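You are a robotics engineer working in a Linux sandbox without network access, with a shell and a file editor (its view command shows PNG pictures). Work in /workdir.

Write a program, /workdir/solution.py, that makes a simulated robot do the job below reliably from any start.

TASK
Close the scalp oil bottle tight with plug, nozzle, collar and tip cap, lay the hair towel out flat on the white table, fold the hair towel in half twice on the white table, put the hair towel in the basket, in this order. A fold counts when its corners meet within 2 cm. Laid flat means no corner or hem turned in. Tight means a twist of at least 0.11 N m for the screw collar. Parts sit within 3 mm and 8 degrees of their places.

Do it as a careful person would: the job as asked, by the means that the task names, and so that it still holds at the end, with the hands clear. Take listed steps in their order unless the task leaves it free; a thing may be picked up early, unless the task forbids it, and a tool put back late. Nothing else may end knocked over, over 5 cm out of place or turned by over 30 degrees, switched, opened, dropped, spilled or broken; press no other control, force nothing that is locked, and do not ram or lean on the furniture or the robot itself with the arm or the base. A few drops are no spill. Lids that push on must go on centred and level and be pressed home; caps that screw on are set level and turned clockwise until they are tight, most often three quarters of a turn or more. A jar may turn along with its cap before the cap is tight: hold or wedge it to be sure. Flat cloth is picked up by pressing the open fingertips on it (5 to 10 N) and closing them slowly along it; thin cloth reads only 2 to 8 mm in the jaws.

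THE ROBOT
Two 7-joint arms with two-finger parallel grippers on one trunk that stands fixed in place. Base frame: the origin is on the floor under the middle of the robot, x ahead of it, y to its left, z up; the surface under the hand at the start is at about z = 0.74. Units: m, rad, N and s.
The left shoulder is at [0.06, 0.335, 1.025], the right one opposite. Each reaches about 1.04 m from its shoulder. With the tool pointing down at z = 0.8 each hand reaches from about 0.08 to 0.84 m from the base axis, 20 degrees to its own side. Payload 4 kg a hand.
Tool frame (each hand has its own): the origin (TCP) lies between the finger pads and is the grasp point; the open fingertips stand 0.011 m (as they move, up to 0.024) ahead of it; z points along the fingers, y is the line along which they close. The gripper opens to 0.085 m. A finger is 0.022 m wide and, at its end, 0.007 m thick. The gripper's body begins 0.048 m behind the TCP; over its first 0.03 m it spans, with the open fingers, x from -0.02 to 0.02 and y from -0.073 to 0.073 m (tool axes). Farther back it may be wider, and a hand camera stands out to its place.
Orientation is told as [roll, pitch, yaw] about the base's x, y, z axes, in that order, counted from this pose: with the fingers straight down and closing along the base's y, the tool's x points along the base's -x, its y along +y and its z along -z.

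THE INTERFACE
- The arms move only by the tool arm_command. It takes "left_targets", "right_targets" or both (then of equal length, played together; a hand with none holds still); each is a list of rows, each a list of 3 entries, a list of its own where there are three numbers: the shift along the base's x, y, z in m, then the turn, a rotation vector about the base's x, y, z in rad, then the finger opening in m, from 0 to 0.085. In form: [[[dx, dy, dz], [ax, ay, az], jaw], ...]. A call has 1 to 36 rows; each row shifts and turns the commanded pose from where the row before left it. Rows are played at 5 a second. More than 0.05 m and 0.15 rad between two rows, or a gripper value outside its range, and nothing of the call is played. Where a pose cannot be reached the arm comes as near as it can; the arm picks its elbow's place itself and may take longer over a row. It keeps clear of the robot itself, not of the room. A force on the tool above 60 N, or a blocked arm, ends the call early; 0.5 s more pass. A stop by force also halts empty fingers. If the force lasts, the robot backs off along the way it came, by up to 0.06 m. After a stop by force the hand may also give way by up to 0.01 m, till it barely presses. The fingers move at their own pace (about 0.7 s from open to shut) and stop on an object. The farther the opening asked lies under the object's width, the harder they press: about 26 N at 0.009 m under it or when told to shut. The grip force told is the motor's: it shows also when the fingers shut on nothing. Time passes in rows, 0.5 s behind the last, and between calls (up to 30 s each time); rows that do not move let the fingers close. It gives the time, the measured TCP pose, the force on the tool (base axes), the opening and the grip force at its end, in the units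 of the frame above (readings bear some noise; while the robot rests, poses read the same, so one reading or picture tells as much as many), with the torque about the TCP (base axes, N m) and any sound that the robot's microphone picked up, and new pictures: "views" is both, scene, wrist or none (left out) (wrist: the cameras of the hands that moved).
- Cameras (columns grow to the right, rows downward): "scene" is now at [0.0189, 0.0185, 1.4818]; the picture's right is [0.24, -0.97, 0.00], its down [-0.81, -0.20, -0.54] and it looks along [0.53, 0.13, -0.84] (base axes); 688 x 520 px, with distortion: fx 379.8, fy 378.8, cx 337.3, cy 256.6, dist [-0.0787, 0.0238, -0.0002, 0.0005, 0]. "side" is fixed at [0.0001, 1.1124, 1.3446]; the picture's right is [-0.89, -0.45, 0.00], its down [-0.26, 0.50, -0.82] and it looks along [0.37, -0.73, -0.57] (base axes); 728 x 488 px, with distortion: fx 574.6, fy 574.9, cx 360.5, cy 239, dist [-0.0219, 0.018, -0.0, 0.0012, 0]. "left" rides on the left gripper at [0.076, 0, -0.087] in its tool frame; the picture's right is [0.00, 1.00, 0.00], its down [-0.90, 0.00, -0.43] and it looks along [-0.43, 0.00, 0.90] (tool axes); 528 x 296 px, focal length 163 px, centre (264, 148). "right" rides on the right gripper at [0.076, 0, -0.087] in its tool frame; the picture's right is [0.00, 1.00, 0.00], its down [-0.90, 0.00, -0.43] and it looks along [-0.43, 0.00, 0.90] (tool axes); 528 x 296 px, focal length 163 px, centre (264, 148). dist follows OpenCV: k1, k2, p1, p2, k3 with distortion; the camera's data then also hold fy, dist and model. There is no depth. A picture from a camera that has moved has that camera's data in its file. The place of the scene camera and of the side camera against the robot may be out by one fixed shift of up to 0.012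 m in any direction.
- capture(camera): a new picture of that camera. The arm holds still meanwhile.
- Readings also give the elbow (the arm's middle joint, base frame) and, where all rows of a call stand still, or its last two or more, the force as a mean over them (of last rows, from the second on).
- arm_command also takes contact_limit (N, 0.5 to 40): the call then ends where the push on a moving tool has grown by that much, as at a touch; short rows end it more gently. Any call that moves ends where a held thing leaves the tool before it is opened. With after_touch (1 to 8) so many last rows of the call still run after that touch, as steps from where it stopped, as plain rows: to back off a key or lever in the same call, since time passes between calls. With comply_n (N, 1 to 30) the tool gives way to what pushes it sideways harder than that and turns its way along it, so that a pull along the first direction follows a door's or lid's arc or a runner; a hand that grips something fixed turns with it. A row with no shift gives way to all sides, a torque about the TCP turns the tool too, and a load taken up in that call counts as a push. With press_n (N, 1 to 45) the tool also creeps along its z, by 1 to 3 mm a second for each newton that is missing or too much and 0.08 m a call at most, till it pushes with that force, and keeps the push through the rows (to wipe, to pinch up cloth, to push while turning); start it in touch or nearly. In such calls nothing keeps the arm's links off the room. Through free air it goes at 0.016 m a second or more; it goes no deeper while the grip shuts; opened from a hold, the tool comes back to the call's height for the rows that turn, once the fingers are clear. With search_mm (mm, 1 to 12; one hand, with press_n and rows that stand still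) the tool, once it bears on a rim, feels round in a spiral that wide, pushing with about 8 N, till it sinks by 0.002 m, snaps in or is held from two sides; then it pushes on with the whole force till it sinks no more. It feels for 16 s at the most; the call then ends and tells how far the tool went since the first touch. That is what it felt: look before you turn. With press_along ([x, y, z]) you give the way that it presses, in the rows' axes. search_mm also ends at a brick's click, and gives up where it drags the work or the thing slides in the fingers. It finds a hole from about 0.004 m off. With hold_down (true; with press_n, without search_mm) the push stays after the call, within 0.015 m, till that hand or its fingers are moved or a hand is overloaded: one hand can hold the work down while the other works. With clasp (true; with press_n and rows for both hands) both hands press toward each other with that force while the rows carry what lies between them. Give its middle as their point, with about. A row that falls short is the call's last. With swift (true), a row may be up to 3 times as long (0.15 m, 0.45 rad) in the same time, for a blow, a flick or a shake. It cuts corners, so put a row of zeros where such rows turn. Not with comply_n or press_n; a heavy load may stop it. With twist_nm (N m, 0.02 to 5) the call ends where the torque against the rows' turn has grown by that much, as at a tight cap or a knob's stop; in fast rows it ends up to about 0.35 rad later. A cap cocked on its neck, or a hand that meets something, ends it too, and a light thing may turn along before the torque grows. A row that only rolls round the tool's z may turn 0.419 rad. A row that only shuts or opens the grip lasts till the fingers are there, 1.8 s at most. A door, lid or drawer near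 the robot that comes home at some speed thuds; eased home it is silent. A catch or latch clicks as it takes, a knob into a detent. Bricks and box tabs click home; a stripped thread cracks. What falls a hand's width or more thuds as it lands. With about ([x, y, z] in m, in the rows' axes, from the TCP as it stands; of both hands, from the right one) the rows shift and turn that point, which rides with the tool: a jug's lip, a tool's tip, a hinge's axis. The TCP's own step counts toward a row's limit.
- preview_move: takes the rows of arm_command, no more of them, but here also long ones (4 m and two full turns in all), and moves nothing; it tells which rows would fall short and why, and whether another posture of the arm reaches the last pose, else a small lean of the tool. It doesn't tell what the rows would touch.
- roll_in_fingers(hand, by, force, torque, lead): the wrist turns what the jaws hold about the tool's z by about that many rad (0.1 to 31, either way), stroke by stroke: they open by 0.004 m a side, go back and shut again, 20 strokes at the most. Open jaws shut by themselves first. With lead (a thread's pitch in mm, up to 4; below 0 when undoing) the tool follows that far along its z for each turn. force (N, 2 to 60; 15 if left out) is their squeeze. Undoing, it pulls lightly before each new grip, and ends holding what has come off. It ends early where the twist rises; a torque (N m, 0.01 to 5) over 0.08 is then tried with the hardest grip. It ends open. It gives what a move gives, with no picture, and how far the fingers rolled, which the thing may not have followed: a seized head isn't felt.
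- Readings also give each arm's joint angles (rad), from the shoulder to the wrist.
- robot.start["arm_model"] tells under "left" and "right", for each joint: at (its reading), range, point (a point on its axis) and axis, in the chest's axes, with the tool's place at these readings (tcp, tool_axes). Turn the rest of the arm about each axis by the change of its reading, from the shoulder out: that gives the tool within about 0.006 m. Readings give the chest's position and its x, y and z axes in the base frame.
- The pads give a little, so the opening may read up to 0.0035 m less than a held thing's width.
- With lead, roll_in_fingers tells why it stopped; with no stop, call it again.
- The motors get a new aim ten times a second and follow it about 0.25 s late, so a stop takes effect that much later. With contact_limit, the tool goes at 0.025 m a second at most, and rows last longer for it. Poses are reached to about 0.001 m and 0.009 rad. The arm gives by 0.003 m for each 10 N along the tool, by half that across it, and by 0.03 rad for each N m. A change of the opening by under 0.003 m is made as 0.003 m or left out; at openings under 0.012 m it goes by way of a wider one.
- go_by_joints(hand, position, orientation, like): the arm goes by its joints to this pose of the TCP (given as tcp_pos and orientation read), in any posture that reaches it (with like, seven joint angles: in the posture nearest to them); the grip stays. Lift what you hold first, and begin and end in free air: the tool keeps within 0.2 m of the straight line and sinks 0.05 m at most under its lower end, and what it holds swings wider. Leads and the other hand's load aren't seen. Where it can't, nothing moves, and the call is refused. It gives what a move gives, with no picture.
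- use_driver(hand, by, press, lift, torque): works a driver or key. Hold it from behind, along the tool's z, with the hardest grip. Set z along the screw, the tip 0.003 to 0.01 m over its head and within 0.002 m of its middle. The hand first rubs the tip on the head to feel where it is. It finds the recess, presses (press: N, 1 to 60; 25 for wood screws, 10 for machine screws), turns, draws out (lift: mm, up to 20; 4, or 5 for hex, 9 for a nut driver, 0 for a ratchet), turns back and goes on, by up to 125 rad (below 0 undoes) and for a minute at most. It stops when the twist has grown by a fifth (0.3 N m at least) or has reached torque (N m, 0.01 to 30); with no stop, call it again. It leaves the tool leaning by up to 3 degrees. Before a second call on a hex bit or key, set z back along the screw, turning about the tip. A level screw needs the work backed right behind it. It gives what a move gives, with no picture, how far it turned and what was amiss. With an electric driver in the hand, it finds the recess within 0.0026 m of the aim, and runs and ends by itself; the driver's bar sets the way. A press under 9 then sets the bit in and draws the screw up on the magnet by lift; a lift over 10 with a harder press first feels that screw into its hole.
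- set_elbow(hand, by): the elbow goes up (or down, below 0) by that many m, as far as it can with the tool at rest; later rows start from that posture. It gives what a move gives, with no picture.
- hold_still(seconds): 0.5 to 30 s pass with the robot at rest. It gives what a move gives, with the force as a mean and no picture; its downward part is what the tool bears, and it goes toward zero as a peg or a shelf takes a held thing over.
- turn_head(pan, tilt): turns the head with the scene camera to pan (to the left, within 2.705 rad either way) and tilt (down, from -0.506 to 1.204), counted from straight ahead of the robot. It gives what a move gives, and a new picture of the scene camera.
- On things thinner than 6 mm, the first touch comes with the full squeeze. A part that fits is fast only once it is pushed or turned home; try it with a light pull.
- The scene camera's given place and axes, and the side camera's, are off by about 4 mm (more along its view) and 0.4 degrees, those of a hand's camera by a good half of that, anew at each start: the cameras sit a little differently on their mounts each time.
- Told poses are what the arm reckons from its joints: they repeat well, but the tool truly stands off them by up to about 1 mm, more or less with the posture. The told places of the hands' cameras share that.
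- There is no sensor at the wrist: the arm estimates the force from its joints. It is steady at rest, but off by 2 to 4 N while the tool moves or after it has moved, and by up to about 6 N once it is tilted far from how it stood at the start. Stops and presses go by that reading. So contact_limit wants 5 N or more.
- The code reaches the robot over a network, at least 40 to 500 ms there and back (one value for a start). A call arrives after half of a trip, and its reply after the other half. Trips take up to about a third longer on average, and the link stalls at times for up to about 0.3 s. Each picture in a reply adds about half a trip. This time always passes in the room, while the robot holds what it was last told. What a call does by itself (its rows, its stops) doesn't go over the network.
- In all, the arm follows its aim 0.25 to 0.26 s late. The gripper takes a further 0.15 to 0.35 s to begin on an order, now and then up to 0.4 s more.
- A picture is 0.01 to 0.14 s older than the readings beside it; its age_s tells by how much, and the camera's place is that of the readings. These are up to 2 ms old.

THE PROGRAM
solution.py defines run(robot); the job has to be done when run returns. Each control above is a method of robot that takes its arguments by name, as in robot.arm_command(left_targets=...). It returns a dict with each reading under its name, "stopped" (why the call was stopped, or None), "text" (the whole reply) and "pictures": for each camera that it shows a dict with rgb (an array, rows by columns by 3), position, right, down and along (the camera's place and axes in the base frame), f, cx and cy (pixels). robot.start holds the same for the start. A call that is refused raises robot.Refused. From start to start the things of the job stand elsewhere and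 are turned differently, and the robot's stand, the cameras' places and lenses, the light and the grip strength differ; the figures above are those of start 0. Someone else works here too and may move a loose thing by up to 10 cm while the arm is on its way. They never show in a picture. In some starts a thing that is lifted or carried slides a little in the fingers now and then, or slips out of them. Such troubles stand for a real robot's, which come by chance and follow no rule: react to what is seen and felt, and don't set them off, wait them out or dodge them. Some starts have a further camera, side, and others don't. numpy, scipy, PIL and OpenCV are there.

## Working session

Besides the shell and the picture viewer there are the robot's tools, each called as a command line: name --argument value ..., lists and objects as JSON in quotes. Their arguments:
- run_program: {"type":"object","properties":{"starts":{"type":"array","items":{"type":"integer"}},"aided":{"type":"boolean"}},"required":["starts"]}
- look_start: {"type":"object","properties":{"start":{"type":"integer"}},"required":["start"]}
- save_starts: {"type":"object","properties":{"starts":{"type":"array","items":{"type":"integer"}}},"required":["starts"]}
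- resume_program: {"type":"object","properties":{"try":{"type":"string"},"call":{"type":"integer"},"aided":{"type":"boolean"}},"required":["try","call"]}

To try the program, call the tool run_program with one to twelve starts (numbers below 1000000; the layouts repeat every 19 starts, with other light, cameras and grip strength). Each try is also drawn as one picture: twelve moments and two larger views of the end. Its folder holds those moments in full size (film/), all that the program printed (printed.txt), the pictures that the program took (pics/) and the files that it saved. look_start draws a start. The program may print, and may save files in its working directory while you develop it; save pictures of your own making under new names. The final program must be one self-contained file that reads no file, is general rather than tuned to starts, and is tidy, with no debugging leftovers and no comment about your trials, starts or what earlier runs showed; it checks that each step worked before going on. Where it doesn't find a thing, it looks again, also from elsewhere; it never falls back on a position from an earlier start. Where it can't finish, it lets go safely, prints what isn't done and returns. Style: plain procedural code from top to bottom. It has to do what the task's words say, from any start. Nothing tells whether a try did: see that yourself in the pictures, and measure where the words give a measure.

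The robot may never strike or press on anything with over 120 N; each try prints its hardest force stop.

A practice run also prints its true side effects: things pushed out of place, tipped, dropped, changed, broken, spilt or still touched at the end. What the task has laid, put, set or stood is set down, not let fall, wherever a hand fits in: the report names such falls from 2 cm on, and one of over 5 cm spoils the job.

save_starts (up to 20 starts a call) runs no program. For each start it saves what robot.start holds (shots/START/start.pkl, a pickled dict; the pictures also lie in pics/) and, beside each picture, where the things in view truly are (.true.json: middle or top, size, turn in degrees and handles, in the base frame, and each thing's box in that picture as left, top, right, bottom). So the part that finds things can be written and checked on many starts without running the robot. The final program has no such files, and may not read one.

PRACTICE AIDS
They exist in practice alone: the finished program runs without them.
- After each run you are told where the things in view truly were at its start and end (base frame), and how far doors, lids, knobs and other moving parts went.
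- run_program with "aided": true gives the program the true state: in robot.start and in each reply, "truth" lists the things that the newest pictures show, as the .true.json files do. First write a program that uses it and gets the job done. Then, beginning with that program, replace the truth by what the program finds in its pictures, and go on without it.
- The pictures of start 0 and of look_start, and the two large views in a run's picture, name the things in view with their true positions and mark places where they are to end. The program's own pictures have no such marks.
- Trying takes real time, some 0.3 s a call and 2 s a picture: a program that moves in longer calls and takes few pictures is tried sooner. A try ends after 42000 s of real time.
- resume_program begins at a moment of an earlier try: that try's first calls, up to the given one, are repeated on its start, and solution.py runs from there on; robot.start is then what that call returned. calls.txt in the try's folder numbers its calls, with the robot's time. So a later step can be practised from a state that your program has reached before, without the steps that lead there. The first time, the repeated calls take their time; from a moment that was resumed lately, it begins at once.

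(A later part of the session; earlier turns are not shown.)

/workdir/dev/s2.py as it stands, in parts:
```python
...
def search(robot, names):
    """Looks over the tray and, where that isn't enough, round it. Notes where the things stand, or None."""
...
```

View /workdir/v/a.png

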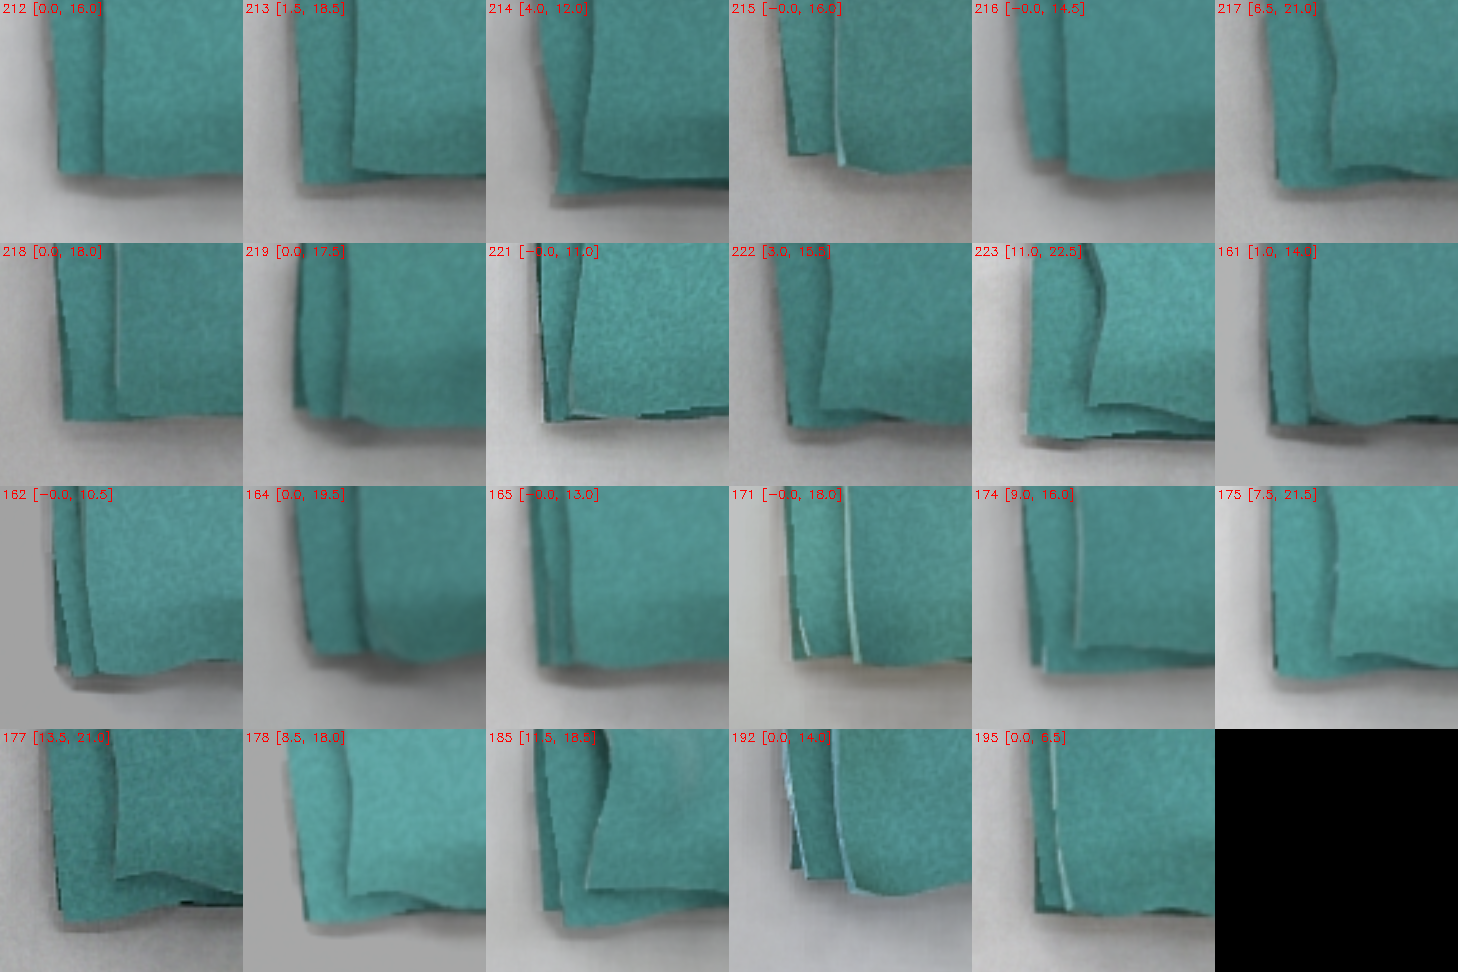

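```bash
cd /workdir && cat > tools/t49.py <<'EOF'
# fold 2 in absolute terms: slide of the bottom, corners beyond the TCP
import re,sys,glob,numpy as np
A=[]
cs=lambda s: np.array(eval(re.findall(r'\[\[.*?\]\]',s)[0]))
for r in sys.argv[1:]:
  for d in sorted(glob.glob('/workdir/runs/%s_start*'%r)):
    try: L=open(d+'/log.txt').read().split('\n')
    except OSError: continue
    for i,l in enumerate(L):
        if not l.startswith('FOLD2'): continue
        isl=lambda x: re.match(r'\s+look \d+ \S+ \[\[',x)
        c=cs(next(x for x in L[i::-1] if isl(x))); order=np.argsort(c[:,2],kind='stable'); c=c[order]
        f=cs(next(x for x in L[max(k for k in range(i) if L[k].startswith('FOLD1'))::-1] if isl(x)))[order]
        j=max(k for k in range(i) if L[k].startswith('AIM'))
        m=cs([x for x in L[:j] if x.strip().startswith('carried')][-1])[order]
        car=[x for x in L[:j] if x.startswith('carry')][-1]; w=[float(x) for x in re.findall(r'\], (0\.\d+), \[',car)][1]*1e3
        tc=np.array(eval(car[car.index('['):])[1][0][:3])*1e3
        t=np.array(eval(next(x for x in L[j:] if x.startswith('carry')).split(' ',2)[2])[1][0][:3])*1e3
        if (c[1]-c[0])[1]<0 or np.abs(c-c[0]).max()>35: continue
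        row=[w,(f[1]-f[0])[1],(f[2]-f[3])[1],m[0,1]-f[0,1],c[0,1]-m[0,1],m[1,1]-t[1],c[2,1]-t[1],c[3,1]-t[1],(c[2]-c[1])[1],(c[2]-c[3])[1],(c[3]-c[0])[1],(m[2]-tc)[2],(m[3]-tc)[2],(m[2]-tc)[0],(m[3]-tc)[0],(c[2]-t)[0],(c[3]-t)[0],c[2,2]-740,c[3,2]-740]
        A.append(row); print(d[-12:].replace('_start',' '),' '.join('%5.1f'%row[0] if k==0 else '%4d'%round(v) for k,v in enumerate(row)))
A=np.array(A); N='w sL sR slid0 slid1 short y3-t y4-t y32 y34 y41 hz3 hz4 hx3 hx4 x3-t x4-t z3 z4'.split()
print(' '*7,' '.join('%4s'%n[:4] for n in N))
np.set_printoptions(precision=1,suppress=True,linewidth=220); print(A.mean(0)); print(A.std(0))
C=np.corrcoef(A.T)
for k in (4,6,7,8,9,10): print(N[k],[(N[j],round(float(C[k,j]),2)) for j in np.argsort(-np.abs(C[k]))[1:8]])
EOF
python3 tools/t49.py 057 058 065 066
```

```text
057 100   4.8    6   12   -8   11   21   39   23    6   16   -3   -5   -9  -26  -21  -25  -18   17   21
057 101   5.1   12   15   -6    2   27   24   19   -5    5    2   -4  -24  -24  -15  -19  -22   17   30
057 102   4.8   10   12   -4    1   27   27   11   -1   16   -8   -3   -8  -26  -23  -29  -24   15   23
057 103   6.6    7   16  -17    6   23   39   31   10    8   10    8  -22  -22  -27  -27  -28   12   28
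057 104  10.4    5   12   -5    3   25   30    9    2   21  -14  -10  -15  -26  -21  -27  -29   20   27
057 105   6.0   14   16   -8    8   29   33   29   -4    4    6   -5   -3  -25  -22  -26  -20   15   21
057 106   4.8   16   18   -3   -1   27   20   15   -7    5    4   -5  -10  -27  -18  -30  -17   17   25
057 107   6.1   13   12  -11    4   25   33   26    3    7   10   -2  -22  -24  -14  -22  -19   16   28
057 108   5.7   15   17   -4    3   25   23   20   -4    3    8   -8   -6  -25  -19  -22  -24   18   23
057 109   5.1   11   15   -5    7   25   29   19   -4   10   -2   -6  -24  -26  -15  -23  -24   16   26
057 110   4.8   12   14   -4    8   29   38   23    1   15   -2   -5   -9  -27  -20  -20  -18   14   23
/057 99   6.0   10   15  -10    4   28   26   18   -6    8   -3   -6  -23  -25  -14  -24  -25   17   27
058 111   5.6   12   13   -4    7   25   27   14   -5   13   -8   -5   -8  -26  -23  -24  -27   16   20
058 113   5.5   14   13   -3    7   25   31   14   -1   17   -4   -7  -13  -27  -20  -27  -20   14   21
058 114   5.1   11   14   -4    6   27   34   17    0   17   -6   -6   -9  -27  -19  -28  -17   16   21
058 115   5.2   17   16   -1    3   29   24   16   -8    8    0   -6   -8  -24  -12  -28  -22   16   21
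058 116   5.6   10   15   -9    5   27   29   22   -4    7    0   -6  -23  -26  -15  -26  -23   16   27
058 117   4.8   15   15   -4    3   28   27   16   -4   11   -1   -6   -6  -24  -14  -24  -20   16   22
058 118   6.6   10   14  -23   10   25   38   36    3    2   13   -3   -6  -28  -13  -27  -24   15   23
058 119   5.3   12   13   -9   16   25   40   34   -1    6    3   -5   -9  -28  -20  -25  -17   15   21
058 120   4.8    8   11   -4    5   26   32   14    2   18   -8   -3  -11  -20  -19  -21  -17   15   21
058 121   5.5   12   14   -3    3   26   27   15   -3   12   -2   -9   -9  -24  -16  -26  -16   15   21
058 122   5.1   14   14   -6    1   30   22   17   -8    5    1   -6   -7  -26  -17  -30  -17   17   22
065 147   5.2   10   13   -6    7   27   35   19    1   16   -5   -5   -9  -25  -18  -23  -16   14   21
065 148   6.0   11   14   -7   13   28   36   26   -5   10   -4   -7  -24  -27  -15  -25  -21   17   28
065 149   5.2   10   15   -6    7   24   26   11   -6   15  -11   -8  -22  -26  -15  -22  -26   16   28
065 149   5.2   11   16   -2    4   25   27    8   -1   19  -10   -3  -19  -24  -22  -26  -20   20   21
065 150   5.1   10   14   -2    7   24   30   20   -1   10   -1   -5   -5  -25  -19  -26  -22   17   24
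065 151   6.5   13   13   -5    4   30   24   13  -10   11   -8   -5  -23  -26  -15  -24  -28   17   27
065 152   5.6   17   17   -9    5   26   26   18   -5    8    2   -6   -7  -26  -19  -24  -17   16   22
065 156   6.0   15   15   -3    4   27   26   17   -5    9    1   -7  -25  -24  -15  -23  -23   17   27
065 158   4.8    8   13   -1    3   26   27   17   -3   10   -4   -6   -9  -25  -17  -28  -15   16   21
065 158   6.4   13   14  -17    9   30   39   37   -1    2   10   -6   -7  -26   -5  -26  -21   15   20
065 160   5.2   13   13   -4    2   28   30   16   -1   14   -2   -5   -9  -26  -21  -26  -22   15   23
065 160   4.8   11   14   -2    2   27   27   10   -3   17   -8   -7  -19  -27  -22  -28  -21   15   21
065 173   4.9   11   15   -1    4   27   25   13   -6   12   -7   -6   -8  -26  -17  -28  -19   16   26
065 176   4.3   13   17   -1    5   26   39   23    8   16    5   -7  -19  -24  -21  -19  -14   18   21
065 183   6.0   10   13   -9    7   25   35   27    3    8    5    1   -5  -24  -19  -23  -18   14   20
066 161   6.3   11   13   -9    7   30   33   22   -4   11   -4   -5  -23  -25  -15  -23  -20   16   28
066 162   6.0    9   14   -6   11   26   33   25   -5    8   -4   -5  -11  -29  -23  -29  -27   16   21
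066 164   5.7   10   13   -3    9   24   30   11   -3   19  -14   -7  -25  -25  -17  -29  -27   14   30
066 165   5.6   12   14   -6    5   26   25   17   -5    8   -3   -7  -24  -25  -13  -25  -24   19   27
066 171   4.7   14   15   -4    6   26   27   12   -5   15   -7   -7  -17  -25  -19  -23  -26   18   27
066 174   5.5   15   16   -3    3   25   24   13   -4   11    0   -6   -8  -28  -18  -27  -18   16   22
066 175   4.8   12   13   -7   10   27   35   18   -2   17   -7   -4   -9  -27  -20  -26  -21   15   21
066 177   4.7    9   13   -6    8   27   32   17   -2   15   -8   -6   -9  -27  -19  -30  -16   15   22
066 178   5.6    8   12  -10    5   26   29   17   -2   12   -6   -6   -9  -27  -20  -29  -21   15   21
066 185   4.7   13   15   -2    7   27   27   20   -7    7   -1   -5   -8  -25  -11  -25  -13   17   22
066 192   7.6    6   13   -4    6   29   31   17   -6   14  -13   -5  -23  -27  -20  -26  -30   18   26
066 195   6.5    8   13   -7   12   32   41   33   -3    8   -3   -7  -23  -25  -18  -21  -22   16   27
           w   sL   sR slid slid shor y3-t y4-t  y32  y34  y41  hz3  hz4  hx3  hx4 x3-t x4-t   z3   z4
[  5.6  11.4  14.1  -5.9   5.9  26.6  30.2  19.1  -2.4  11.1  -2.2  -5.3 -13.7 -25.6 -17.8 -25.3 -21.1  16.1  23.7]
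[1.  2.7 1.5 4.3 3.3 2.  5.3 6.9 4.  4.8 6.2 2.6 7.1 1.6 3.7 2.8 4.1 1.5 3. ]
slid1 [('y3-t', 0.76), ('y4-t', 0.61), ('slid0', -0.38), ('sL', -0.3), ('hx3', -0.3), ('sR', -0.28), ('z3', -0.25)]
y3-t [('slid1', 0.76), ('y4-t', 0.72), ('y32', 0.7), ('slid0', -0.49), ('sL', -0.43), ('z3', -0.39), ('sR', -0.35)]
y4-t [('y41', 0.72), ('y3-t', 0.72), ('slid0', -0.71), ('y34', -0.64), ('slid1', 0.61), ('y32', 0.37), ('hz3', 0.36)]
y32 [('y3-t', 0.7), ('hz3', 0.49), ('short', -0.49), ('sL', -0.42), ('hx4', -0.39), ('y4-t', 0.37), ('slid0', -0.36)]
y34 [('y41', -0.79), ('y4-t', -0.64), ('slid0', 0.48), ('hx4', -0.45), ('sR', -0.4), ('sL', -0.37), ('y32', 0.25)]
y41 [('y34', -0.79), ('y4-t', 0.72), ('slid0', -0.55), ('sR', 0.41), ('sL', 0.4), ('hz3', 0.38), ('y32', 0.29)]
```

```bash
cd /workdir && cat > tools/t50.py <<'EOF'
# fold 2: the right hand's lean at the pinch and at the landing against the stagger
import re,sys,glob,numpy as np
A=[]
cs=lambda s: np.array(eval(re.findall(r'\[\[.*?\]\]',s)[0]))
for r in sys.argv[1:]:
  for d in sorted(glob.glob('/workdir/runs/%s_start*'%r)):
    try: L=open(d+'/log.txt').read().split('\n')
    except OSError: continue
    for i,l in enumerate(L):
        if not l.startswith('FOLD2'): continue
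        isl=lambda x: re.match(r'\s+look \d+ \S+ \[\[',x)
        c=cs(next(x for x in L[i::-1] if isl(x))); order=np.argsort(c[:,2],kind='stable'); c=c[order]
        f=cs(next(x for x in L[max(k for k in range(i) if L[k].startswith('FOLD1'))::-1] if isl(x)))[order]
        j=max(k for k in range(i) if L[k].startswith('AIM'))
        P=[x for x in L[:j] if x.startswith('pinched')][-1]; p=eval(re.search(r' r (\[.*?\])',P)[1]); F=eval(re.search(r' F (\[.*?\])',P)[1])
        T=eval(next(x for x in L[j:] if x.startswith('carry')).split(' ',2)[2]); t=T[1][0]
        if (c[1]-c[0])[1]<0 or np.abs(c-c[0]).max()>35: continue
        A.append([int(d.split('start')[-1])%19,t[0]*1e3,t[1]*1e3,t[4]*100,t[5]*100,T[0][0][4]*100,p[2]*1e3-740,p[4]*100,p[5]*100,F[2],p[1]*1e3-f[3,1],p[0]*1e3-f[3,0],(f[2]-f[3])[1],f[2,2]-740,f[3,2]-740,T[1][1]*1e3,(c[2]-c[1])[1],(c[2]-c[3])[1],(c[2]-c[3])[0]])
A=np.array(A); N='lay x y leanx leany Llean pz pleanx pleany Fz bite inset sR z3 z4 w y32 y34 x34'.split()
print(' '.join('%6s'%n for n in N))
for r in A[np.argsort(A[:,2])]: print(' '.join('%6.1f'%v if abs(v)<100 else '%6d'%v for v in r))
C=np.corrcoef(A.T)
for k in (16,17,18): print(N[k],[(N[j],round(float(C[k,j]),2)) for j in np.argsort(-np.abs(C[k]))[1:9]])
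EOF
python3 tools/t50.py 057 058 065 066
```

```text
   lay      x      y  leanx  leany  Llean     pz pleanx pleany     Fz   bite  inset     sR     z3     z4      w    y32    y34    x34
  11.0    385    168   -0.2   -0.2   -0.4   29.6    6.6   -0.8   11.3   36.4   25.5   18.0    8.0    5.0    5.3   -7.0    5.0  -13.0
   1.0    375    168   -0.2   -0.1   -0.3   30.3    6.1   -1.0    9.3   37.4   23.1   16.0    8.0    9.0    5.2   -8.0    8.0   -6.0
   8.0    377    201    0.5   -0.2   -0.2   30.8    7.0   -0.6   11.9   36.9   32.1   16.0   17.0    3.0    6.6   10.0    8.0    1.0
   9.0    383    203    0.3   -0.2   -0.3   29.0    6.3   -0.6   11.6   38.0   27.4   12.0    9.0    5.0   10.4    2.0   21.0    2.0
  18.0    383    205   -0.0   -0.3   -0.1   30.1    7.2   -0.8   13.1   36.3   27.7   13.0    9.0    5.0    6.5  -10.0   11.0    4.0
   9.0    370    209   -0.2   -0.3   -0.9   31.3    6.6   -0.6   10.8   40.5   27.6   13.0    9.0    4.0    6.3   -4.0   11.0   -3.0
   8.0    379    210   -0.9    0.0   -0.5   31.5    7.2   -0.3   12.8   36.4   29.5   13.0    9.0    4.0    5.6   -1.0   14.0   -4.0
  12.0    380    210    0.6   -0.0   -0.4   29.4    6.5   -0.8   10.3   38.4   27.9   13.0   10.0    7.0    6.0    3.0    8.0   -5.0
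  12.0    377    211   -0.2   -0.2    0.3   30.2    6.9   -1.9   11.6   39.9   29.1   12.0    9.0    5.0    6.1    3.0    7.0   -3.0
   8.0    379    213   -0.2   -0.2   -0.2   30.0    7.2   -0.2   11.8   35.7   25.2   14.0    8.0    9.0    5.1   -8.0    5.0  -13.0
   3.0    381    215    0.2   -0.2   -0.2   30.3    7.3   -1.4   10.5   36.8   23.4   15.0    8.0    7.0    4.8   -4.0   11.0   -4.0
  18.0    381    215    0.3   -0.3   -0.2   30.7    6.8   -0.9   11.7   36.8   26.7   13.0    9.0    7.0    5.9   -1.0   17.0   -7.0
   8.0    381    215    0.2   -0.3    0.3   30.4    6.5   -0.7   11.0   37.5   27.2   14.0    9.0    6.0    4.8   -3.0   17.0   -7.0
  12.0    376    220   -0.3   -0.2   -0.2   31.2    6.5   -0.2   11.3   38.0   24.9   13.0    9.0    3.0    5.7   -3.0   19.0   -2.0
   3.0    374    221    0.2   -0.0    0.4   30.2    7.0   -0.3   10.7   38.4   25.9   16.0    8.0    9.0    5.5   -4.0   11.0   -9.0
   6.0    382    251    0.3   -0.0    0.0   30.4    6.7   -0.6   13.2   38.4   29.5   14.0    9.0    3.0    6.4   -1.0    2.0   -5.0
   7.0    322    254    0.4   -0.2   -0.0   32.8    7.0   -0.8   13.9   39.2   28.4   12.0   10.0    7.0    5.6   -2.0   12.0   -8.0
   6.0    384    254    0.2   -0.4   -0.0   31.2    6.4   -0.3   12.7   38.0   24.7   11.0   10.0   10.0    4.8    2.0   18.0   -4.0
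   7.0    323    255    0.1   -0.3   -0.2   33.3    7.3   -0.8   12.8   39.2   30.6   12.0    9.0    4.0    4.8   -1.0   16.0   -5.0
   6.0    386    260    0.0    0.2   -0.4   31.0    6.7   -1.2   12.8   39.7   28.7   15.0    9.0    5.0    5.1   -5.0    5.0    3.0
   0.0    384    261   -0.2   -0.2    0.4   31.0    7.0   -0.5   13.9   38.0   25.7   14.0    8.0    9.0    5.1    0.0   17.0  -11.0
   0.0    383    261   -0.4   -0.7   -0.5   30.6    7.2   -1.6   12.5   40.6   28.7   17.0    9.0    5.0    5.6   -5.0    8.0   -7.0
  16.0    379    262   -0.2   -0.3   -0.6   32.4    6.8    0.0   12.1   41.2   28.6   15.0    9.0    5.0    5.2   -6.0   15.0    4.0
   0.0    382    264    0.0    0.0    0.1   29.6    6.6   -0.5   11.2   39.3   25.7   15.0    9.0    5.0    4.7   -5.0   15.0    3.0
   7.0    338    264    0.4   -0.4   -0.0   31.4    6.6   -0.6   12.1   37.6   24.1   14.0    8.0    9.0    5.5   -3.0   12.0  -10.0
   6.0    380    265   -0.0   -0.2   -0.5   30.4    5.9   -0.9   13.0   36.1   24.5   13.0    8.0   10.0    4.8   -3.0   10.0  -13.0
   6.0    377    265    0.4    0.3    0.2   32.4    6.5   -0.2   12.5   38.4   28.1   13.0    9.0    4.0    4.7   -2.0   15.0  -14.0
  16.0    374    266   -0.4    0.2   -0.2   31.5    6.5   -0.4   12.8   38.8   27.7   13.0   10.0    8.0    5.6   -5.0   13.0    3.0
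  16.0    381    267   -0.0   -0.4   -0.2   30.3    6.5   -0.6   11.2   40.8   29.2   16.0    8.0    3.0    5.2   -1.0   19.0   -6.0
   2.0    320    296    0.3    0.5   -0.4   29.3    7.0   -0.5   12.9   38.6   29.2   13.0   11.0    7.0    7.6   -6.0   14.0    4.0
   4.0    367    297   -0.0   -0.2    0.3   31.1    7.0   -1.0   12.4   39.1   27.3   14.0    9.0    7.0    6.6    3.0    2.0   -3.0
   2.0    322    302   -0.5   -0.0   -0.4   32.5    6.6   -0.2   12.1   39.6   30.4   15.0    9.0    6.0    5.6   -4.0    7.0   -3.0
   4.0    378    302   -0.0   -0.5   -0.4   31.8    6.3   -1.2   11.6   38.4   28.1   15.0    9.0    7.0    6.0   -6.0    8.0    1.0
   4.0    373    308   -0.0   -0.2   -0.4   33.0    7.0   -0.9   13.1   38.5   27.8   13.0   10.0    8.0    4.8   -2.0   17.0   -5.0
  10.0    378    309    0.0    0.2   -0.5   30.8    7.0   -0.8   11.8   39.4   30.0   14.0   10.0    8.0    6.4   -5.0    8.0   -2.0
  14.0    474    309   13.3   -9.1    0.3   33.2    6.8   -0.6   13.3   39.5   29.2   13.0   10.0    7.0    5.2    1.0   16.0   -7.0
  10.0    388    310    1.3   -1.0   -0.5   30.6    6.4   -1.5   12.9   38.6   27.5   16.0    9.0   10.0    6.0   -4.0    4.0   -6.0
   2.0    330    314    0.2   -0.5    0.4   29.9    6.7   -0.8   12.2   37.7   27.1   15.0    9.0    5.0    5.2   -6.0   12.0   -9.0
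  14.0    476    314   15.1  -10.0   -0.2   32.8    6.6   -1.3   11.7   39.5   29.3   15.0   10.0    8.0    5.1   -4.0   10.0    1.0
  14.0    478    315   15.4  -10.2   -0.2   29.2    6.5   -0.7   10.2   37.6   23.6   15.0    8.0    9.0    4.7   -7.0    7.0  -12.0
  17.0    477    316   15.7   -9.9    0.2   32.3    6.3   -1.1   12.6   39.2   26.1   14.0    8.0    7.0    5.7   -1.0   10.0   -4.0
  13.0    383    316    3.9   -1.8    0.2   31.6    7.1   -0.4   12.4   39.4   26.3   14.0    9.0    6.0    5.9   -5.0    8.0   -1.0
   4.0    382    319    3.8   -2.3   -0.7   30.8    6.1   -0.9   12.8   37.7   26.1   15.0    9.0    6.0    6.0   -5.0    9.0    0.0
  13.0    394    325    7.1   -3.7    0.0   29.8    6.1   -1.5   11.4   37.7   26.6   17.0    9.0    8.0    5.7   -4.0    3.0    2.0
   5.0    426    354   19.9  -10.1   -0.2   33.4    6.5   -0.8   11.4   39.6   27.3   13.0    9.0   10.0    5.3   -1.0    6.0   -8.0
   5.0    429    356   19.5  -10.3   -0.3   30.7    6.6   -0.8   10.6   39.7   29.6   13.0   10.0    8.0    6.5   -3.0    8.0    1.0
   5.0    430    357   19.3  -10.6   -0.2   32.3    7.2   -0.9   12.5   40.6   28.7   12.0   10.0    8.0    4.8    6.0   16.0   -7.0
  15.0    395    360   15.9   -7.6   -0.5   30.9    7.3   -0.7   12.6   37.7   29.1   14.0    9.0    6.0    4.8    1.0   15.0   -2.0
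  15.0    378    361   14.9   -6.5   -0.3   31.6    7.3   -1.0   13.9   39.8   27.6   14.0    8.0    6.0    6.0   -5.0   10.0   -4.0
   5.0    445    370   24.8  -12.8   -0.5   29.6    6.6   -1.2   11.3   39.5   27.2   17.0    9.0    5.0    4.3    8.0   16.0   -5.0
y32 [('z3', 0.49), ('inset', 0.34), ('leanx', 0.29), ('leany', -0.27), ('y34', 0.25), ('sR', -0.22), ('x', 0.19), ('bite', 0.17)]
y34 [('sR', -0.4), ('pleany', 0.39), ('y32', 0.25), ('z4', -0.19), ('pz', 0.13), ('Fz', 0.11), ('pleanx', 0.09), ('lay', 0.08)]
x34 [('w', 0.43), ('inset', 0.38), ('z3', 0.37), ('bite', 0.28), ('z4', -0.27), ('Llean', -0.25), ('lay', 0.17), ('y', 0.11)]
```

```bash
cd /workdir && cat dev/x1.py dev/x2.py dev/x3.py | head -120; for r in 042 043 044 045; do echo == $r; grep -vE '^(carry|   gaps|   quad|shape|AIM|pinched)' runs/${r}_start23/log.txt | cut -c1-190 | tail -14; done; cat tools/t31.py
```

```text
V.update(basket=(0.495, -0.138), order=[2, 1, 0, 3])


def let_go(robot, hands, sweep=None):
    snap(robot, "2landed")
    play(robot, {hand: still(0.058 if sweep is None else 0.03) for hand in hands})
    snap(robot, "3opened")
    for i in range(3):
        travel(robot, {hand: [shifted(pose_of(hand), *(sweep / 3))] for hand in hands}, step=0.01, jaw=0.058)
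        snap(robot, "4swept%d" % i)
    travel(robot, {hand: [shifted(pose_of(hand), dz=0.1)] for hand in hands}, step=0.03)
    snap(robot, "5up")


_carry = carry


def carry(robot, hold, stations, **options):
    out = _carry(robot, hold, stations, **options)
    if not options.get("views"):
        V["n"] = V.get("n", 0) + 1
        snap(robot, "1carry%d" % V["n"])
    return out


def do_job(robot):
    restore(robot)
    state("start")
    outline = towel_outline(now["pictures"]["left"], place["towel"] + SHAPES[1]["middle"], TABLE + 0.008)
    fold_twice(robot, outline)
    outline = look_at_towel(robot, 2)
    state("F2")
    c = four_corners(outline)
    profile(robot, "6profile", (c[0] + c[3]) / 2)
    return 4


V.update(basket=(0.495, -0.138), order=[2, 1, 0, 3])


def true_corners():
    return np.array(truth("hair towel")["own_corners"])[V["order"]]


def creep(robot, tag, gap, by, press, tilt, inset=0.02, back=0.008, hand="left"):
    c = true_corners()
    edge = max(c[1, 1], c[2, 1])
    xy = np.array([c[:, 0].min() + inset, edge - back - gap / 2])
    def over(z):
        return upright(xy, TABLE + z, -np.pi) + [0, 0, 0, 0, -tilt, 0]
    move(robot, hand, over(0.09), over(0.046), jaw=gap, step=0.02)
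    n = int(round(abs(by) / 0.004))
    d = np.sign(by) * 0.004
    rows = still(gap, 6) + [[[0, 0.0003 * np.sign(by) if i == 0 else d / 2, 0], [0, 0, 0], gap - d * (i + 1)] for i in range(n)]
    rows += [[[0, d / 2, 0], [0, 0, 0], gap - d * n]] + still(gap - d * n, 3)
    play(robot, {hand: rows}, press_n=press)
    print(tag, "z", round(tcp(hand)[2] - TABLE - tips_ahead(width(hand)), 4), "w", width(hand), now[hand + "_force"], now["stopped"])
    snap(robot, tag + "a")
    move(robot, hand, shifted(pose_of(hand), dz=0.04), step=0.01)
    snap(robot, tag + "b")


def do_job(robot):
    restore(robot)
    outline = towel_outline(now["pictures"]["left"], place["towel"] + SHAPES[1]["middle"], TABLE + 0.008)
    fold_twice(robot, outline)
    travel(robot, {"right": [pose_at("right", (0.33, 0.13, 0.86), 0.3)]})
    snap(robot, "F2")
    creep(robot, "c1", 0.034, 0.012, 8, 0.09)
    creep(robot, "c2", 0.05, 0.012, 8, 0.06)
    creep(robot, "c3", 0.026, 0.012, 14, 0.12)
    return 4


V.update(basket=(0.495, -0.138), order=[2, 1, 0, 3])


def true_corner():
    c = np.array(truth("hair towel")["own_corners"])[V["order"]]
    return np.array([c[:, 0].min(), c[:, 1].max()]), c[0, 2] - 0.003


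def view(robot, hand, tag, corner, yaw):
    move(robot, hand, upright(corner + [0.02, -0.03] + 0.03 * toward(yaw), TABLE + 0.1, yaw), jaw=0.06, views="wrist")
    cv2.imwrite("s_%s.png" % tag, now["pictures"][hand]["rgb"].clip(0, 255).astype(np.uint8)[..., ::-1])
    state(tag)


def stroke(robot, hand, tag, out, side, h, yaw, vyaw):
    corner, floor = true_corner()
    out, side = np.array(out, float), np.array(side, float)
    a, b = corner - 0.02 * side - 0.095 * out, corner - 0.02 * side + 0.0 * out
    z = floor + h + tips_ahead(0)
    move(robot, hand, upright(a, TABLE + 0.1, yaw), jaw=0)
    move(robot, hand, upright(a, z + 0.01, yaw), step=0.02)
    move(robot, hand, upright(a, z, yaw), upright(b, z, yaw), upright(b, z + 0.03, yaw), step=0.008)
    view(robot, hand, tag, corner, vyaw)


def do_job(robot):
    restore(robot)
    outline = towel_outline(now["pictures"]["left"], place["towel"] + SHAPES[1]["middle"], TABLE + 0.008)
    fold_twice(robot, outline)
    outline = look_at_towel(robot, 2)
    state("F2")
    view(robot, "left", "0", true_corner()[0], -np.pi)
    for h in (0.026, 0.022):
        stroke(robot, "left", "1y%d" % (h * 1000), (0, 1), (-1, 0), h, -np.pi, -np.pi)
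    outline = look_at_towel(robot, 2)
    state("F2")
    stow(robot, outline)
    state("END")
    view(robot, "right", "2", true_corner()[0], -np.pi / 2)
    for h in (0.026, 0.022, 0.018):
        stroke(robot, "right", "3x%d" % (h * 1000), (-1, 0), (0, 1), h, -np.pi / 2, -np.pi / 2)
    return 4
== 042
SHORT 470.5 left [0.56, 0.092, 0.795, -3.155, -0.0, -0.0] [0.001, 0.0, -0.007, 0.001, 0.005, -0.0] [0.318, 0.867, -0.227, 1.424, 0.232, 0.878, -0.604]
   carried 473.4 [[366, 194, 874], [375, 345, 748], [373, 334, 743], [373, 192, 858]] 0.29 top 0.874
SHORT 481.5 right [0.399, 0.327, 0.801, -0.086, 0.0, 0.0] [-0.002, -0.008, -0.0, 0.001, 0.004, -0.005] [1.086, 1.457, -0.789, 0.031, 0.789, 1.656, 1.948] right hand out of reach, approached 
SHORT 482.4 left [0.57, 0.333, 0.8, -3.223, -0.007, -0.003] [-0.0, -0.01, -0.0, 0.0, 0.0, 0.0] [-0.15, 0.773, -0.258, 1.6, 0.243, 0.796, -0.126] right hand out of reach, approached as far as
SHORT 482.4 right [0.398, 0.339, 0.801, -0.085, 0.004, -0.005] [-0.0, -0.019, -0.0, 0.0, 0.003, -0.0] [1.089, 1.461, -0.789, 0.021, 0.789, 1.658, 1.953] right hand out of reach, approached a
SHORT 483.7 left [0.57, 0.323, 0.9, -3.223, -0.007, -0.003] [0.001, 0.001, -0.049, -0.001, 0.002, 0.001] [-0.178, 0.7, -0.302, 1.555, 0.236, 0.92, -0.119] right hand out of reach, approached
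SHORT 483.7 right [0.398, 0.32, 0.9, -0.085, 0.007, -0.006] [-0.001, -0.001, -0.068, -0.001, 0.009, -0.003] [1.084, 1.412, -0.789, 0.037, 0.785, 1.686, 1.946] right hand out of reach, approa
   look 1 490.0 [[377, 345, 755], [375, 346, 748], [373, 334, 743], [377, 325, 761]] 0.27 top 0.774
SHORT 495.4 right [0.38, 0.266, 0.8, 0.0, 0.0, 0.0] [0.007, -0.033, 0.073, -0.199, 0.003, 0.005] [0.782, 1.093, -0.82, 0.836, 0.71, 1.429, 1.581] right hand out of reach, approached as far a
SHORT 496.3 right [0.38, 0.266, 0.86, 0.0, 0.0, 0.0] [0.007, -0.033, 0.013, -0.199, 0.001, 0.005] [0.782, 1.094, -0.82, 0.834, 0.71, 1.429, 1.581] right hand out of reach, approached as far 
SHORT 500.1 right [0.387, 0.233, 0.973, -0.199, 0.001, 0.005] [-0.003, -0.004, -0.039, 0.001, -0.047, 0.026] [1.049, 0.981, 0.028, 0.639, -0.026, 1.576, 1.911] right hand out of reach, appro
== 043
SHORT 470.6 left [0.56, 0.091, 0.795, -3.153, -0.0, -0.0] [-0.0, -0.0, -0.008, -0.001, 0.002, 0.006] [0.325, 0.869, -0.215, 1.421, 0.213, 0.88, -0.59]
   carried 473.3 [[366, 193, 874], [376, 345, 748], [374, 334, 743], [374, 192, 855]] 0.3 top 0.875
SHORT 479.5 left [0.572, 0.333, 0.801, -3.22, -0.005, -0.002] [0.0, -0.02, -0.001, 0.0, 0.001, -0.0] [-0.117, 0.777, -0.239, 1.588, 0.227, 0.805, -0.138] right hand out of reach, approached 
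SHORT 479.5 right [0.401, 0.347, 0.8, -0.079, -0.003, 0.002] [-0.001, -0.03, 0.0, -0.001, 0.004, -0.007] [1.084, 1.459, -0.785, 0.028, 0.787, 1.66, 1.958] right hand out of reach, approached
SHORT 480.5 left [0.572, 0.312, 0.9, -3.22, -0.004, -0.002] [-0.001, 0.001, -0.05, 0.002, 0.0, -0.0] [-0.141, 0.7, -0.281, 1.55, 0.22, 0.922, -0.133] right hand out of reach, approached as f
SHORT 480.5 right [0.4, 0.317, 0.9, -0.08, 0.002, -0.005] [-0.001, -0.002, -0.067, 0.0, 0.009, 0.002] [1.082, 1.415, -0.782, 0.021, 0.777, 1.702, 1.963] right hand out of reach, approached a
SHORT 484.6 right [0.393, 0.32, 0.79, 0.0, -0.09, 0.0] [0.005, -0.005, 0.043, -0.08, 0.099, -0.003] [1.075, 1.407, -0.784, 0.051, 0.775, 1.691, 1.951] right hand out of reach, approached as 
SHORT 488.4 right [0.397, 0.32, 0.857, -0.075, 0.01, -0.01] [0.0, -0.001, -0.032, 0.0, 0.003, -0.0] [1.075, 1.41, -0.773, 0.07, 0.771, 1.665, 1.943] right hand out of reach, approached as fa
SHORT 490.0 right [0.393, 0.312, 0.79, 0.0, -0.06, 0.0] [0.003, 0.004, 0.036, -0.066, 0.064, -0.013] [1.065, 1.396, -0.773, 0.117, 0.771, 1.653, 1.93] right hand out of reach, approached as 
SHORT 495.7 right [0.396, 0.322, 0.838, -0.065, 0.006, -0.009] [-0.002, -0.001, -0.017, 0.002, 0.002, -0.0] [1.094, 1.431, -0.738, 0.019, 0.74, 1.682, 1.972] right hand out of reach, approac
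SHORT 497.1 right [0.393, 0.324, 0.79, 0.0, -0.12, 0.0] [0.002, -0.004, 0.032, -0.063, 0.128, -0.01] [1.094, 1.431, -0.738, 0.019, 0.74, 1.684, 1.972] right hand out of reach, approached as 
SHORT 505.9 right [0.392, 0.323, 0.916, -0.061, 0.013, -0.019] [0.002, 0.001, -0.1, 0.0, 0.0, 0.0] [1.098, 1.431, -0.555, 0.031, 0.564, 1.663, 1.969] right hand out of reach, approached as f
== 044
SHORT 469.7 left [0.56, 0.091, 0.795, -3.15, -0.0, -0.0] [-0.0, 0.002, -0.008, -0.002, 0.0, 0.009] [0.314, 0.869, -0.222, 1.424, 0.215, 0.881, -0.588]
   carried 472.2 [[362, 193, 876], [377, 346, 748], [375, 335, 743], [368, 192, 859]] 0.29 top 0.876
SHORT 477.9 left [0.573, 0.332, 0.8, -3.222, -0.003, 0.0] [0.001, -0.02, 0.001, 0.0, -0.002, 0.0] [-0.119, 0.778, -0.246, 1.581, 0.23, 0.81, -0.138] right hand out of reach, approached as fa
SHORT 477.9 right [0.401, 0.348, 0.8, -0.092, 0.0, 0.0] [-0.001, -0.031, -0.001, 0.002, 0.002, -0.0] [1.086, 1.463, -0.787, 0.017, 0.784, 1.663, 1.951] right hand out of reach, approached as
SHORT 479.0 left [0.574, 0.312, 0.9, -3.222, -0.005, 0.0] [-0.001, 0.001, -0.05, 0.001, 0.001, -0.004] [-0.147, 0.703, -0.291, 1.543, 0.229, 0.925, -0.138] right hand out of reach, approache
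SHORT 479.0 right [0.399, 0.317, 0.899, -0.09, 0.002, -0.0] [-0.002, -0.001, -0.067, -0.001, 0.01, -0.002] [1.079, 1.41, -0.787, 0.042, 0.778, 1.689, 1.943] right hand out of reach, approach
STOP 490.6 stopped in row 5 (left hand): the held thing left the tool; the commanded pose is now the measured one stopped in row 5 (left hand): the held thing left the tool; the commanded po
STOP 497.3 stopped in row 5 (left hand): the held thing left the tool; the commanded pose is now the measured one stopped in row 5 (left hand): the held thing left the tool; the commanded po
SHORT 504.3 left [0.399, 0.345, 0.814, -3.145, -0.126, -0.002] [-0.002, 0.003, -0.006, 0.005, 0.009, 0.001] [-0.422, 0.525, -0.347, 2.168, 0.117, 0.492, 0.012]
== 045
SHORT 471.2 left [0.56, 0.091, 0.795, -3.153, -0.0, -0.0] [-0.0, -0.0, -0.009, -0.004, 0.003, 0.002] [0.325, 0.869, -0.215, 1.424, 0.216, 0.874, -0.59]
   carried 473.8 [[365, 193, 875], [376, 345, 748], [374, 334, 743], [373, 193, 856]] 0.3 top 0.875
SHORT 479.2 left [0.573, 0.332, 0.801, -3.229, 0.002, -0.0] [-0.0, -0.02, -0.0, 0.009, -0.002, -0.002] [-0.112, 0.775, -0.237, 1.587, 0.23, 0.806, -0.143] right hand out of reach, approached
SHORT 479.2 right [0.4, 0.348, 0.8, -0.086, -0.002, -0.003] [-0.001, -0.03, -0.0, 0.0, 0.006, -0.002] [1.087, 1.463, -0.785, 0.019, 0.785, 1.662, 1.957] right hand out of reach, approached a
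SHORT 480.2 left [0.572, 0.312, 0.901, -3.22, -0.0, -0.002] [0.0, 0.0, -0.05, 0.0, 0.002, -0.0] [-0.136, 0.7, -0.281, 1.545, 0.229, 0.927, -0.141] right hand out of reach, approached as far 
SHORT 480.2 right [0.399, 0.318, 0.9, -0.086, 0.004, -0.004] [-0.001, -0.003, -0.067, -0.0, 0.008, 0.003] [1.082, 1.415, -0.782, 0.021, 0.777, 1.7, 1.958] right hand out of reach, approached
   look 1 485.5 [[378, 341, 758], [374, 345, 748], [373, 333, 743], [380, 323, 761]] 0.28 top 0.775
   look 2 508.7 [[378, 341, 758], [374, 345, 748], [373, 333, 743], [381, 325, 761]] 0.28 top 0.775
   look 3 511.2 [[378, 341, 758], [374, 345, 748], [373, 333, 743], [381, 325, 761]] 0.28 top 0.775
   in basket? (np.float64(0.2830000000000007), np.False_)
   dish (0.31, 0.23) (array([ 0.495, -0.138]), np.float64(0.0)) 0.78
SHORT 524.5 right [0.417, 0.267, 0.795, -1.626, 0.0, -0.0] [-0.002, -0.004, -0.012, 0.003, -0.007, 0.004] [0.88, 1.26, -0.609, 0.634, 0.59, 1.36, 0.284]
   look 4 543.2 [[387, -65, 763], [387, -62, 750], [394, -74, 747], [388, -84, 767]] 0.26 top 0.778
   in basket? (np.float64(-0.033000000000000265), np.True_)
import sys,json,glob,cv2,numpy as np
from scipy import ndimage
d=sys.argv[1]
fs=sorted(glob.glob(d+'/pics/*_right.png'))[-int(sys.argv[2]):]
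x0,y0=float(sys.argv[3]),float(sys.argv[4])
out=[]
for f in fs:
    c=json.load(open(f[:-4]+'.json')); im=cv2.imread(f).astype(float)
    ys=y0+np.arange(-.19,.04,.00025); zs=.74+np.arange(.085,-.025,-.00025)
    P=np.stack(np.broadcast_arrays(x0,ys[None],zs[:,None]),-1)-c['position']
    S=P@np.array([c['right'],c['down'],c['along']]).T
    u=c['cx']+c['f']*S[...,0]/S[...,2]-.5; v=c['cy']+c['f']*S[...,1]/S[...,2]-.5
    o=np.stack([ndimage.map_coordinates(im[...,i],[v,u],order=3) for i in range(3)],-1)
    o=(o*1.25).clip(0,255).astype(np.uint8).copy()
    for k in range(-18,4): cv2.line(o,(int((k*.01+.19)/.00025),o.shape[0]-(12 if k%5 else 30)),(int((k*.01+.19)/.00025),o.shape[0]),(0,0,255),1)
    cv2.putText(o,f[-13:],(3,14),0,.5,(0,0,255),1); out.append(o)
while len(out)%2: out.append(out[0]*0)
cv2.imwrite('v/a.png',np.vstack([np.hstack(out[i:i+2]) for i in range(0,len(out),2)]))
```

```bash
cd /workdir && cat dev/rr.py; cat dev/x7.py | head -50; grep -h BRUSH runs/066_start177/log.txt | cut -c1-220 | head -9; for s in 177 175 164; do grep -nE 'FOLD2|dish|STAGGER' runs/066_start$s/log.txt | head -4; done; grep -n "" runs/066_start177/calls.txt | sed -n 60,85p
```

```text
def restore(robot):
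    for hand in HANDS:
        picture = robot.start["pictures"][hand]
        whites[hand], mounts[hand] = table_colour(picture["rgb"]), mount_error(picture)
    note(robot.start)
    b = np.array(V["basket"])
    place.update(edge=b[0] - 0.19, basket=(b, 0.0), towel=b + [0.06, 0.327])


def state(tag):
    t = truth("hair towel")
    if t:
        c = np.array(t["own_corners"]) * 1000
        c = c[V["order"]]
        d = c[:, :2] - c[0, :2]
        print(tag, "L1", c[0, :2].round().astype(int).tolist(), "x", d[1:, 0].round().astype(int).tolist(), "y", d[1:, 1].round().astype(int).tolist(), "z", (c[:, 2] - 740).round().astype(int).tolist(), "= %.0f" % np.linalg.norm(d[:, None] - d, axis=2).max(), "top", t["top_z"])


def snap(robot, tag, hand="right"):
    note(robot.capture(camera=hand))
    cv2.imwrite("s_%s.png" % tag, now["pictures"][hand]["rgb"].clip(0, 255).astype(np.uint8)[..., ::-1])
    state(tag)


def profile(robot, tag, xy):
    """The near side seen from low and in front."""
    pose = upright(xy + [0.01, 0], TABLE + 0.06, 0.0)
    move(robot, "right", shifted(pose, dz=0.06), pose, jaw=OPEN)
    snap(robot, tag)
    move(robot, "right", shifted(pose, dz=0.06))


V.update(basket=(0.495, -0.288), order=[2, 1, 0, 3])


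def true_corners():
    return np.array(truth("hair towel")["own_corners"])[V["order"]]


def square(robot, tag, jaw=0.066, depth=0.018, press=15, tilt=0.24, follow=0.5, to=0, lift=0, inset=0.027, height=0.047, lead=0.002):
    c = true_corners()
    xy, way = np.array([c[:, 0].min() + inset, c[:, 1].max() - depth]), np.array([0.0, -1.0])

    def over(z):
        return upright(xy, TABLE + z, 0.0) + [0, 0, 0, 0, *(-tilt * across(way))]

    travel(robot, {"right": [over(0.11), over(height + 0.03)]}, jaw=jaw)
    travel(robot, {"right": [over(height)]}, step=0.02)
    gaps = np.arange(jaw - 0.004, max(to - 0.001, 0.024), -0.004)
    steps = [(jaw, 0)] * 9 + [(gaps[0], 0.0003)] + [(gap, follow * 0.004) for gap in gaps[1:]] + [(to, follow * 0.004)] * (1 if to else 2) + [(to, 0)] * 2
    play(robot, {"right": [[[*(shift * way).tolist(), 0], [0, 0, 0], float(gap)] for gap, shift in steps]}, press_n=press)
    print(tag, "w", width("right"), "z", round(tcp("right")[2] - TABLE, 4), now["right_force"], now["stopped"])
    snap(robot, tag + "a")
    if lift:
        p = upright(tcp("right"), TABLE + 0.045, 0.0)
        move(robot, "right", shifted(p, dz=lift), p, step=0.015)
    V["lead"] = lead
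    let_go(robot, ["right"], -way) if not to else move(robot, "right", shifted(pose_of("right"), dz=0.08), step=0.02)
    snap(robot, tag + "b")


def do_job(robot):
    restore(robot)
    state("start")
    move(robot, "left", aside("left"))
    c = np.array(V["c"])
    move(robot, "right", pose_at("right", (c[0] + 0.027, c[1] - 0.018, 0.93), 0.0))
    snap(robot, "0")
    for i, args in enumerate(V["trials"]):
        print(args)
        square(robot, "t%d" % i, **args)
    return 4


V["c"] = (0.35, 0.2)
BRUSH h 0.021 shift [0.0, 9.0] inside [0.03, -0.04] moved [[0, 2, 0], [0, 2, 0], [0, 2, 0], [-2, 3, 0]] spread 18 F [-0.8, 0.4, -0.1] [-0.8, -1.8, -0.8] tip 21.5 went [-1.2, 9.2, -0.8]
BRUSH h 0.021 shift [0.0, -9.0] inside [0.03, -0.04] moved [[0, -2, 0], [-1, -2, 0], [-1, -2, 0], [-2, -3, -1]] spread 19 F [1.3, -0.7, 1.0] [0.8, 1.7, -0.8] tip 20.9 went [-1.2, -10.0, 0.0]
BRUSH h 0.021 shift [-7.0, 0.0] inside [0.03, -0.04] moved [[-1, 0, 0], [0, 0, 0], [0, 0, 0], [-3, -1, 0]] spread 18 F [-0.6, -0.8, 1.5] [0.2, 0.3, -0.3] tip 21.0 went [-6.2, 0.7, 0.3]
BRUSH h 0.017 shift [0.0, 9.0] inside [0.03, -0.04] moved [[2, 10, 0], [3, 10, 0], [2, 11, 0], [1, 11, 0]] spread 17 F [1.2, 0.5, 1.8] [1.4, -1.9, 0.9] tip 17.5 went [0.0, 9.3, -0.1]
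BRUSH h 0.017 shift [0.0, -9.0] inside [0.03, -0.04] moved [[-3, -10, 0], [-4, -10, 0], [-3, -11, 0], [-3, -10, 0]] spread 17 F [-0.3, 0.7, 0.4] [0.5, 1.4, 0.6] tip 17.3 went [-0.7, -9.2, -0.2]
BRUSH h 0.017 shift [7.0, 0.0] inside [0.03, -0.04] moved [[2, -1, 0], [2, 0, 0], [2, 0, 0], [3, 0, 0]] spread 17 F [1.4, 0.2, 0.4] [-0.3, -1.6, 1.2] tip 18.5 went [7.5, -0.2, -2.2]
BRUSH h 0.013 shift [0.0, 9.0] inside [0.03, -0.04] moved [[1, 10, 0], [2, 10, 0], [2, 10, 0], [0, 10, 0]] spread 17 F [-1.6, 1.6, 2.1] [0.1, -1.5, 4.2] tip 14.1 went [0.0, 8.2, -0.5]
BRUSH h 0.013 shift [0.0, -9.0] inside [0.03, -0.04] moved [[-3, -9, 0], [-4, -10, 0], [-4, -10, 0], [-4, -10, 0]] spread 17 F [1.3, -0.6, 3.8] [-0.5, 1.7, 5.9] tip 14.7 went [-1.1, -8.5, -1.7]
BRUSH h 0.013 shift [7.0, 0.0] inside [0.03, -0.04] moved [[2, -1, 0], [2, 0, 0], [2, 0, 0], [2, -1, 0]] spread 18 F [0.7, -0.1, 5.7] [-2.0, 0.0, 4.7] tip 13.9 went [5.5, -0.5, -0.6]
2:   dish (0.22, 0.13) (array([0.49683589, 0.48308341]), np.float64(0.0)) 0.73
3:   dish (0.31, 0.23) (array([ 0.49683589, -0.18691659]), np.float64(0.0)) 0.87
91:FOLD2 267.6
94:   STAGGER [13.0, 21.0] 270.5 [[347, 297, 755], [351, 299, 749], [354, 290, 743], [361, 282, 762]] 0.28 top 0.775
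2:   dish (0.22, 0.13) (array([0.45579865, 0.52491199]), np.float64(-0.10471975511965978)) 0.72
3:   dish (0.31, 0.23) (array([ 0.49432641, -0.14319926]), np.float64(-0.03490658503988659)) 0.71
91:FOLD2 238.6
94:   STAGGER [7.5, 21.0] 240.9 [[347, 343, 755], [349, 345, 749], [351, 333, 743], [352, 326, 761]] 0.27 top 0.774
3:   dish (0.22, 0.13) (array([0.45229106, 0.44967563]), np.float64(0.13962634015954636)) 0.73
4:   dish (0.31, 0.23) (array([ 0.48519621, -0.23047132]), np.float64(0.0)) 0.86
103:FOLD2 306.2
106:   STAGGER [0.0, 19.5] 309.5 [[351, 245, 743], [349, 231, 770], [347, 250, 754], [352, 253, 748]] 0.27 top 0.775
60:60 232.7 s arm_command
61:61 239.1 s arm_command
62:62 241.4 s arm_command
63:63 247.4 s arm_command
64:64 249.2 s arm_command
65:65 252.6 s arm_command
66:66 257.1 s arm_command
67:67 260.1 s arm_command
68:68 261.8 s arm_command
69:69 267.6 s arm_command
70:70 270.5 s arm_command
71:71 272.7 s arm_command
72:72 274.5 s arm_command
73:73 276.5 s arm_command
74:74 278.2 s arm_command
75:75 280.8 s arm_command
76:76 283.1 s arm_command
77:77 284.8 s arm_command
78:78 286.7 s arm_command
79:79 288.4 s arm_command
80:80 290.8 s arm_command
81:81 292.5 s arm_command
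82:82 294.2 s arm_command
83:83 295.9 s arm_command
84:84 297.5 s arm_command
85:85 299.8 s arm_command
```

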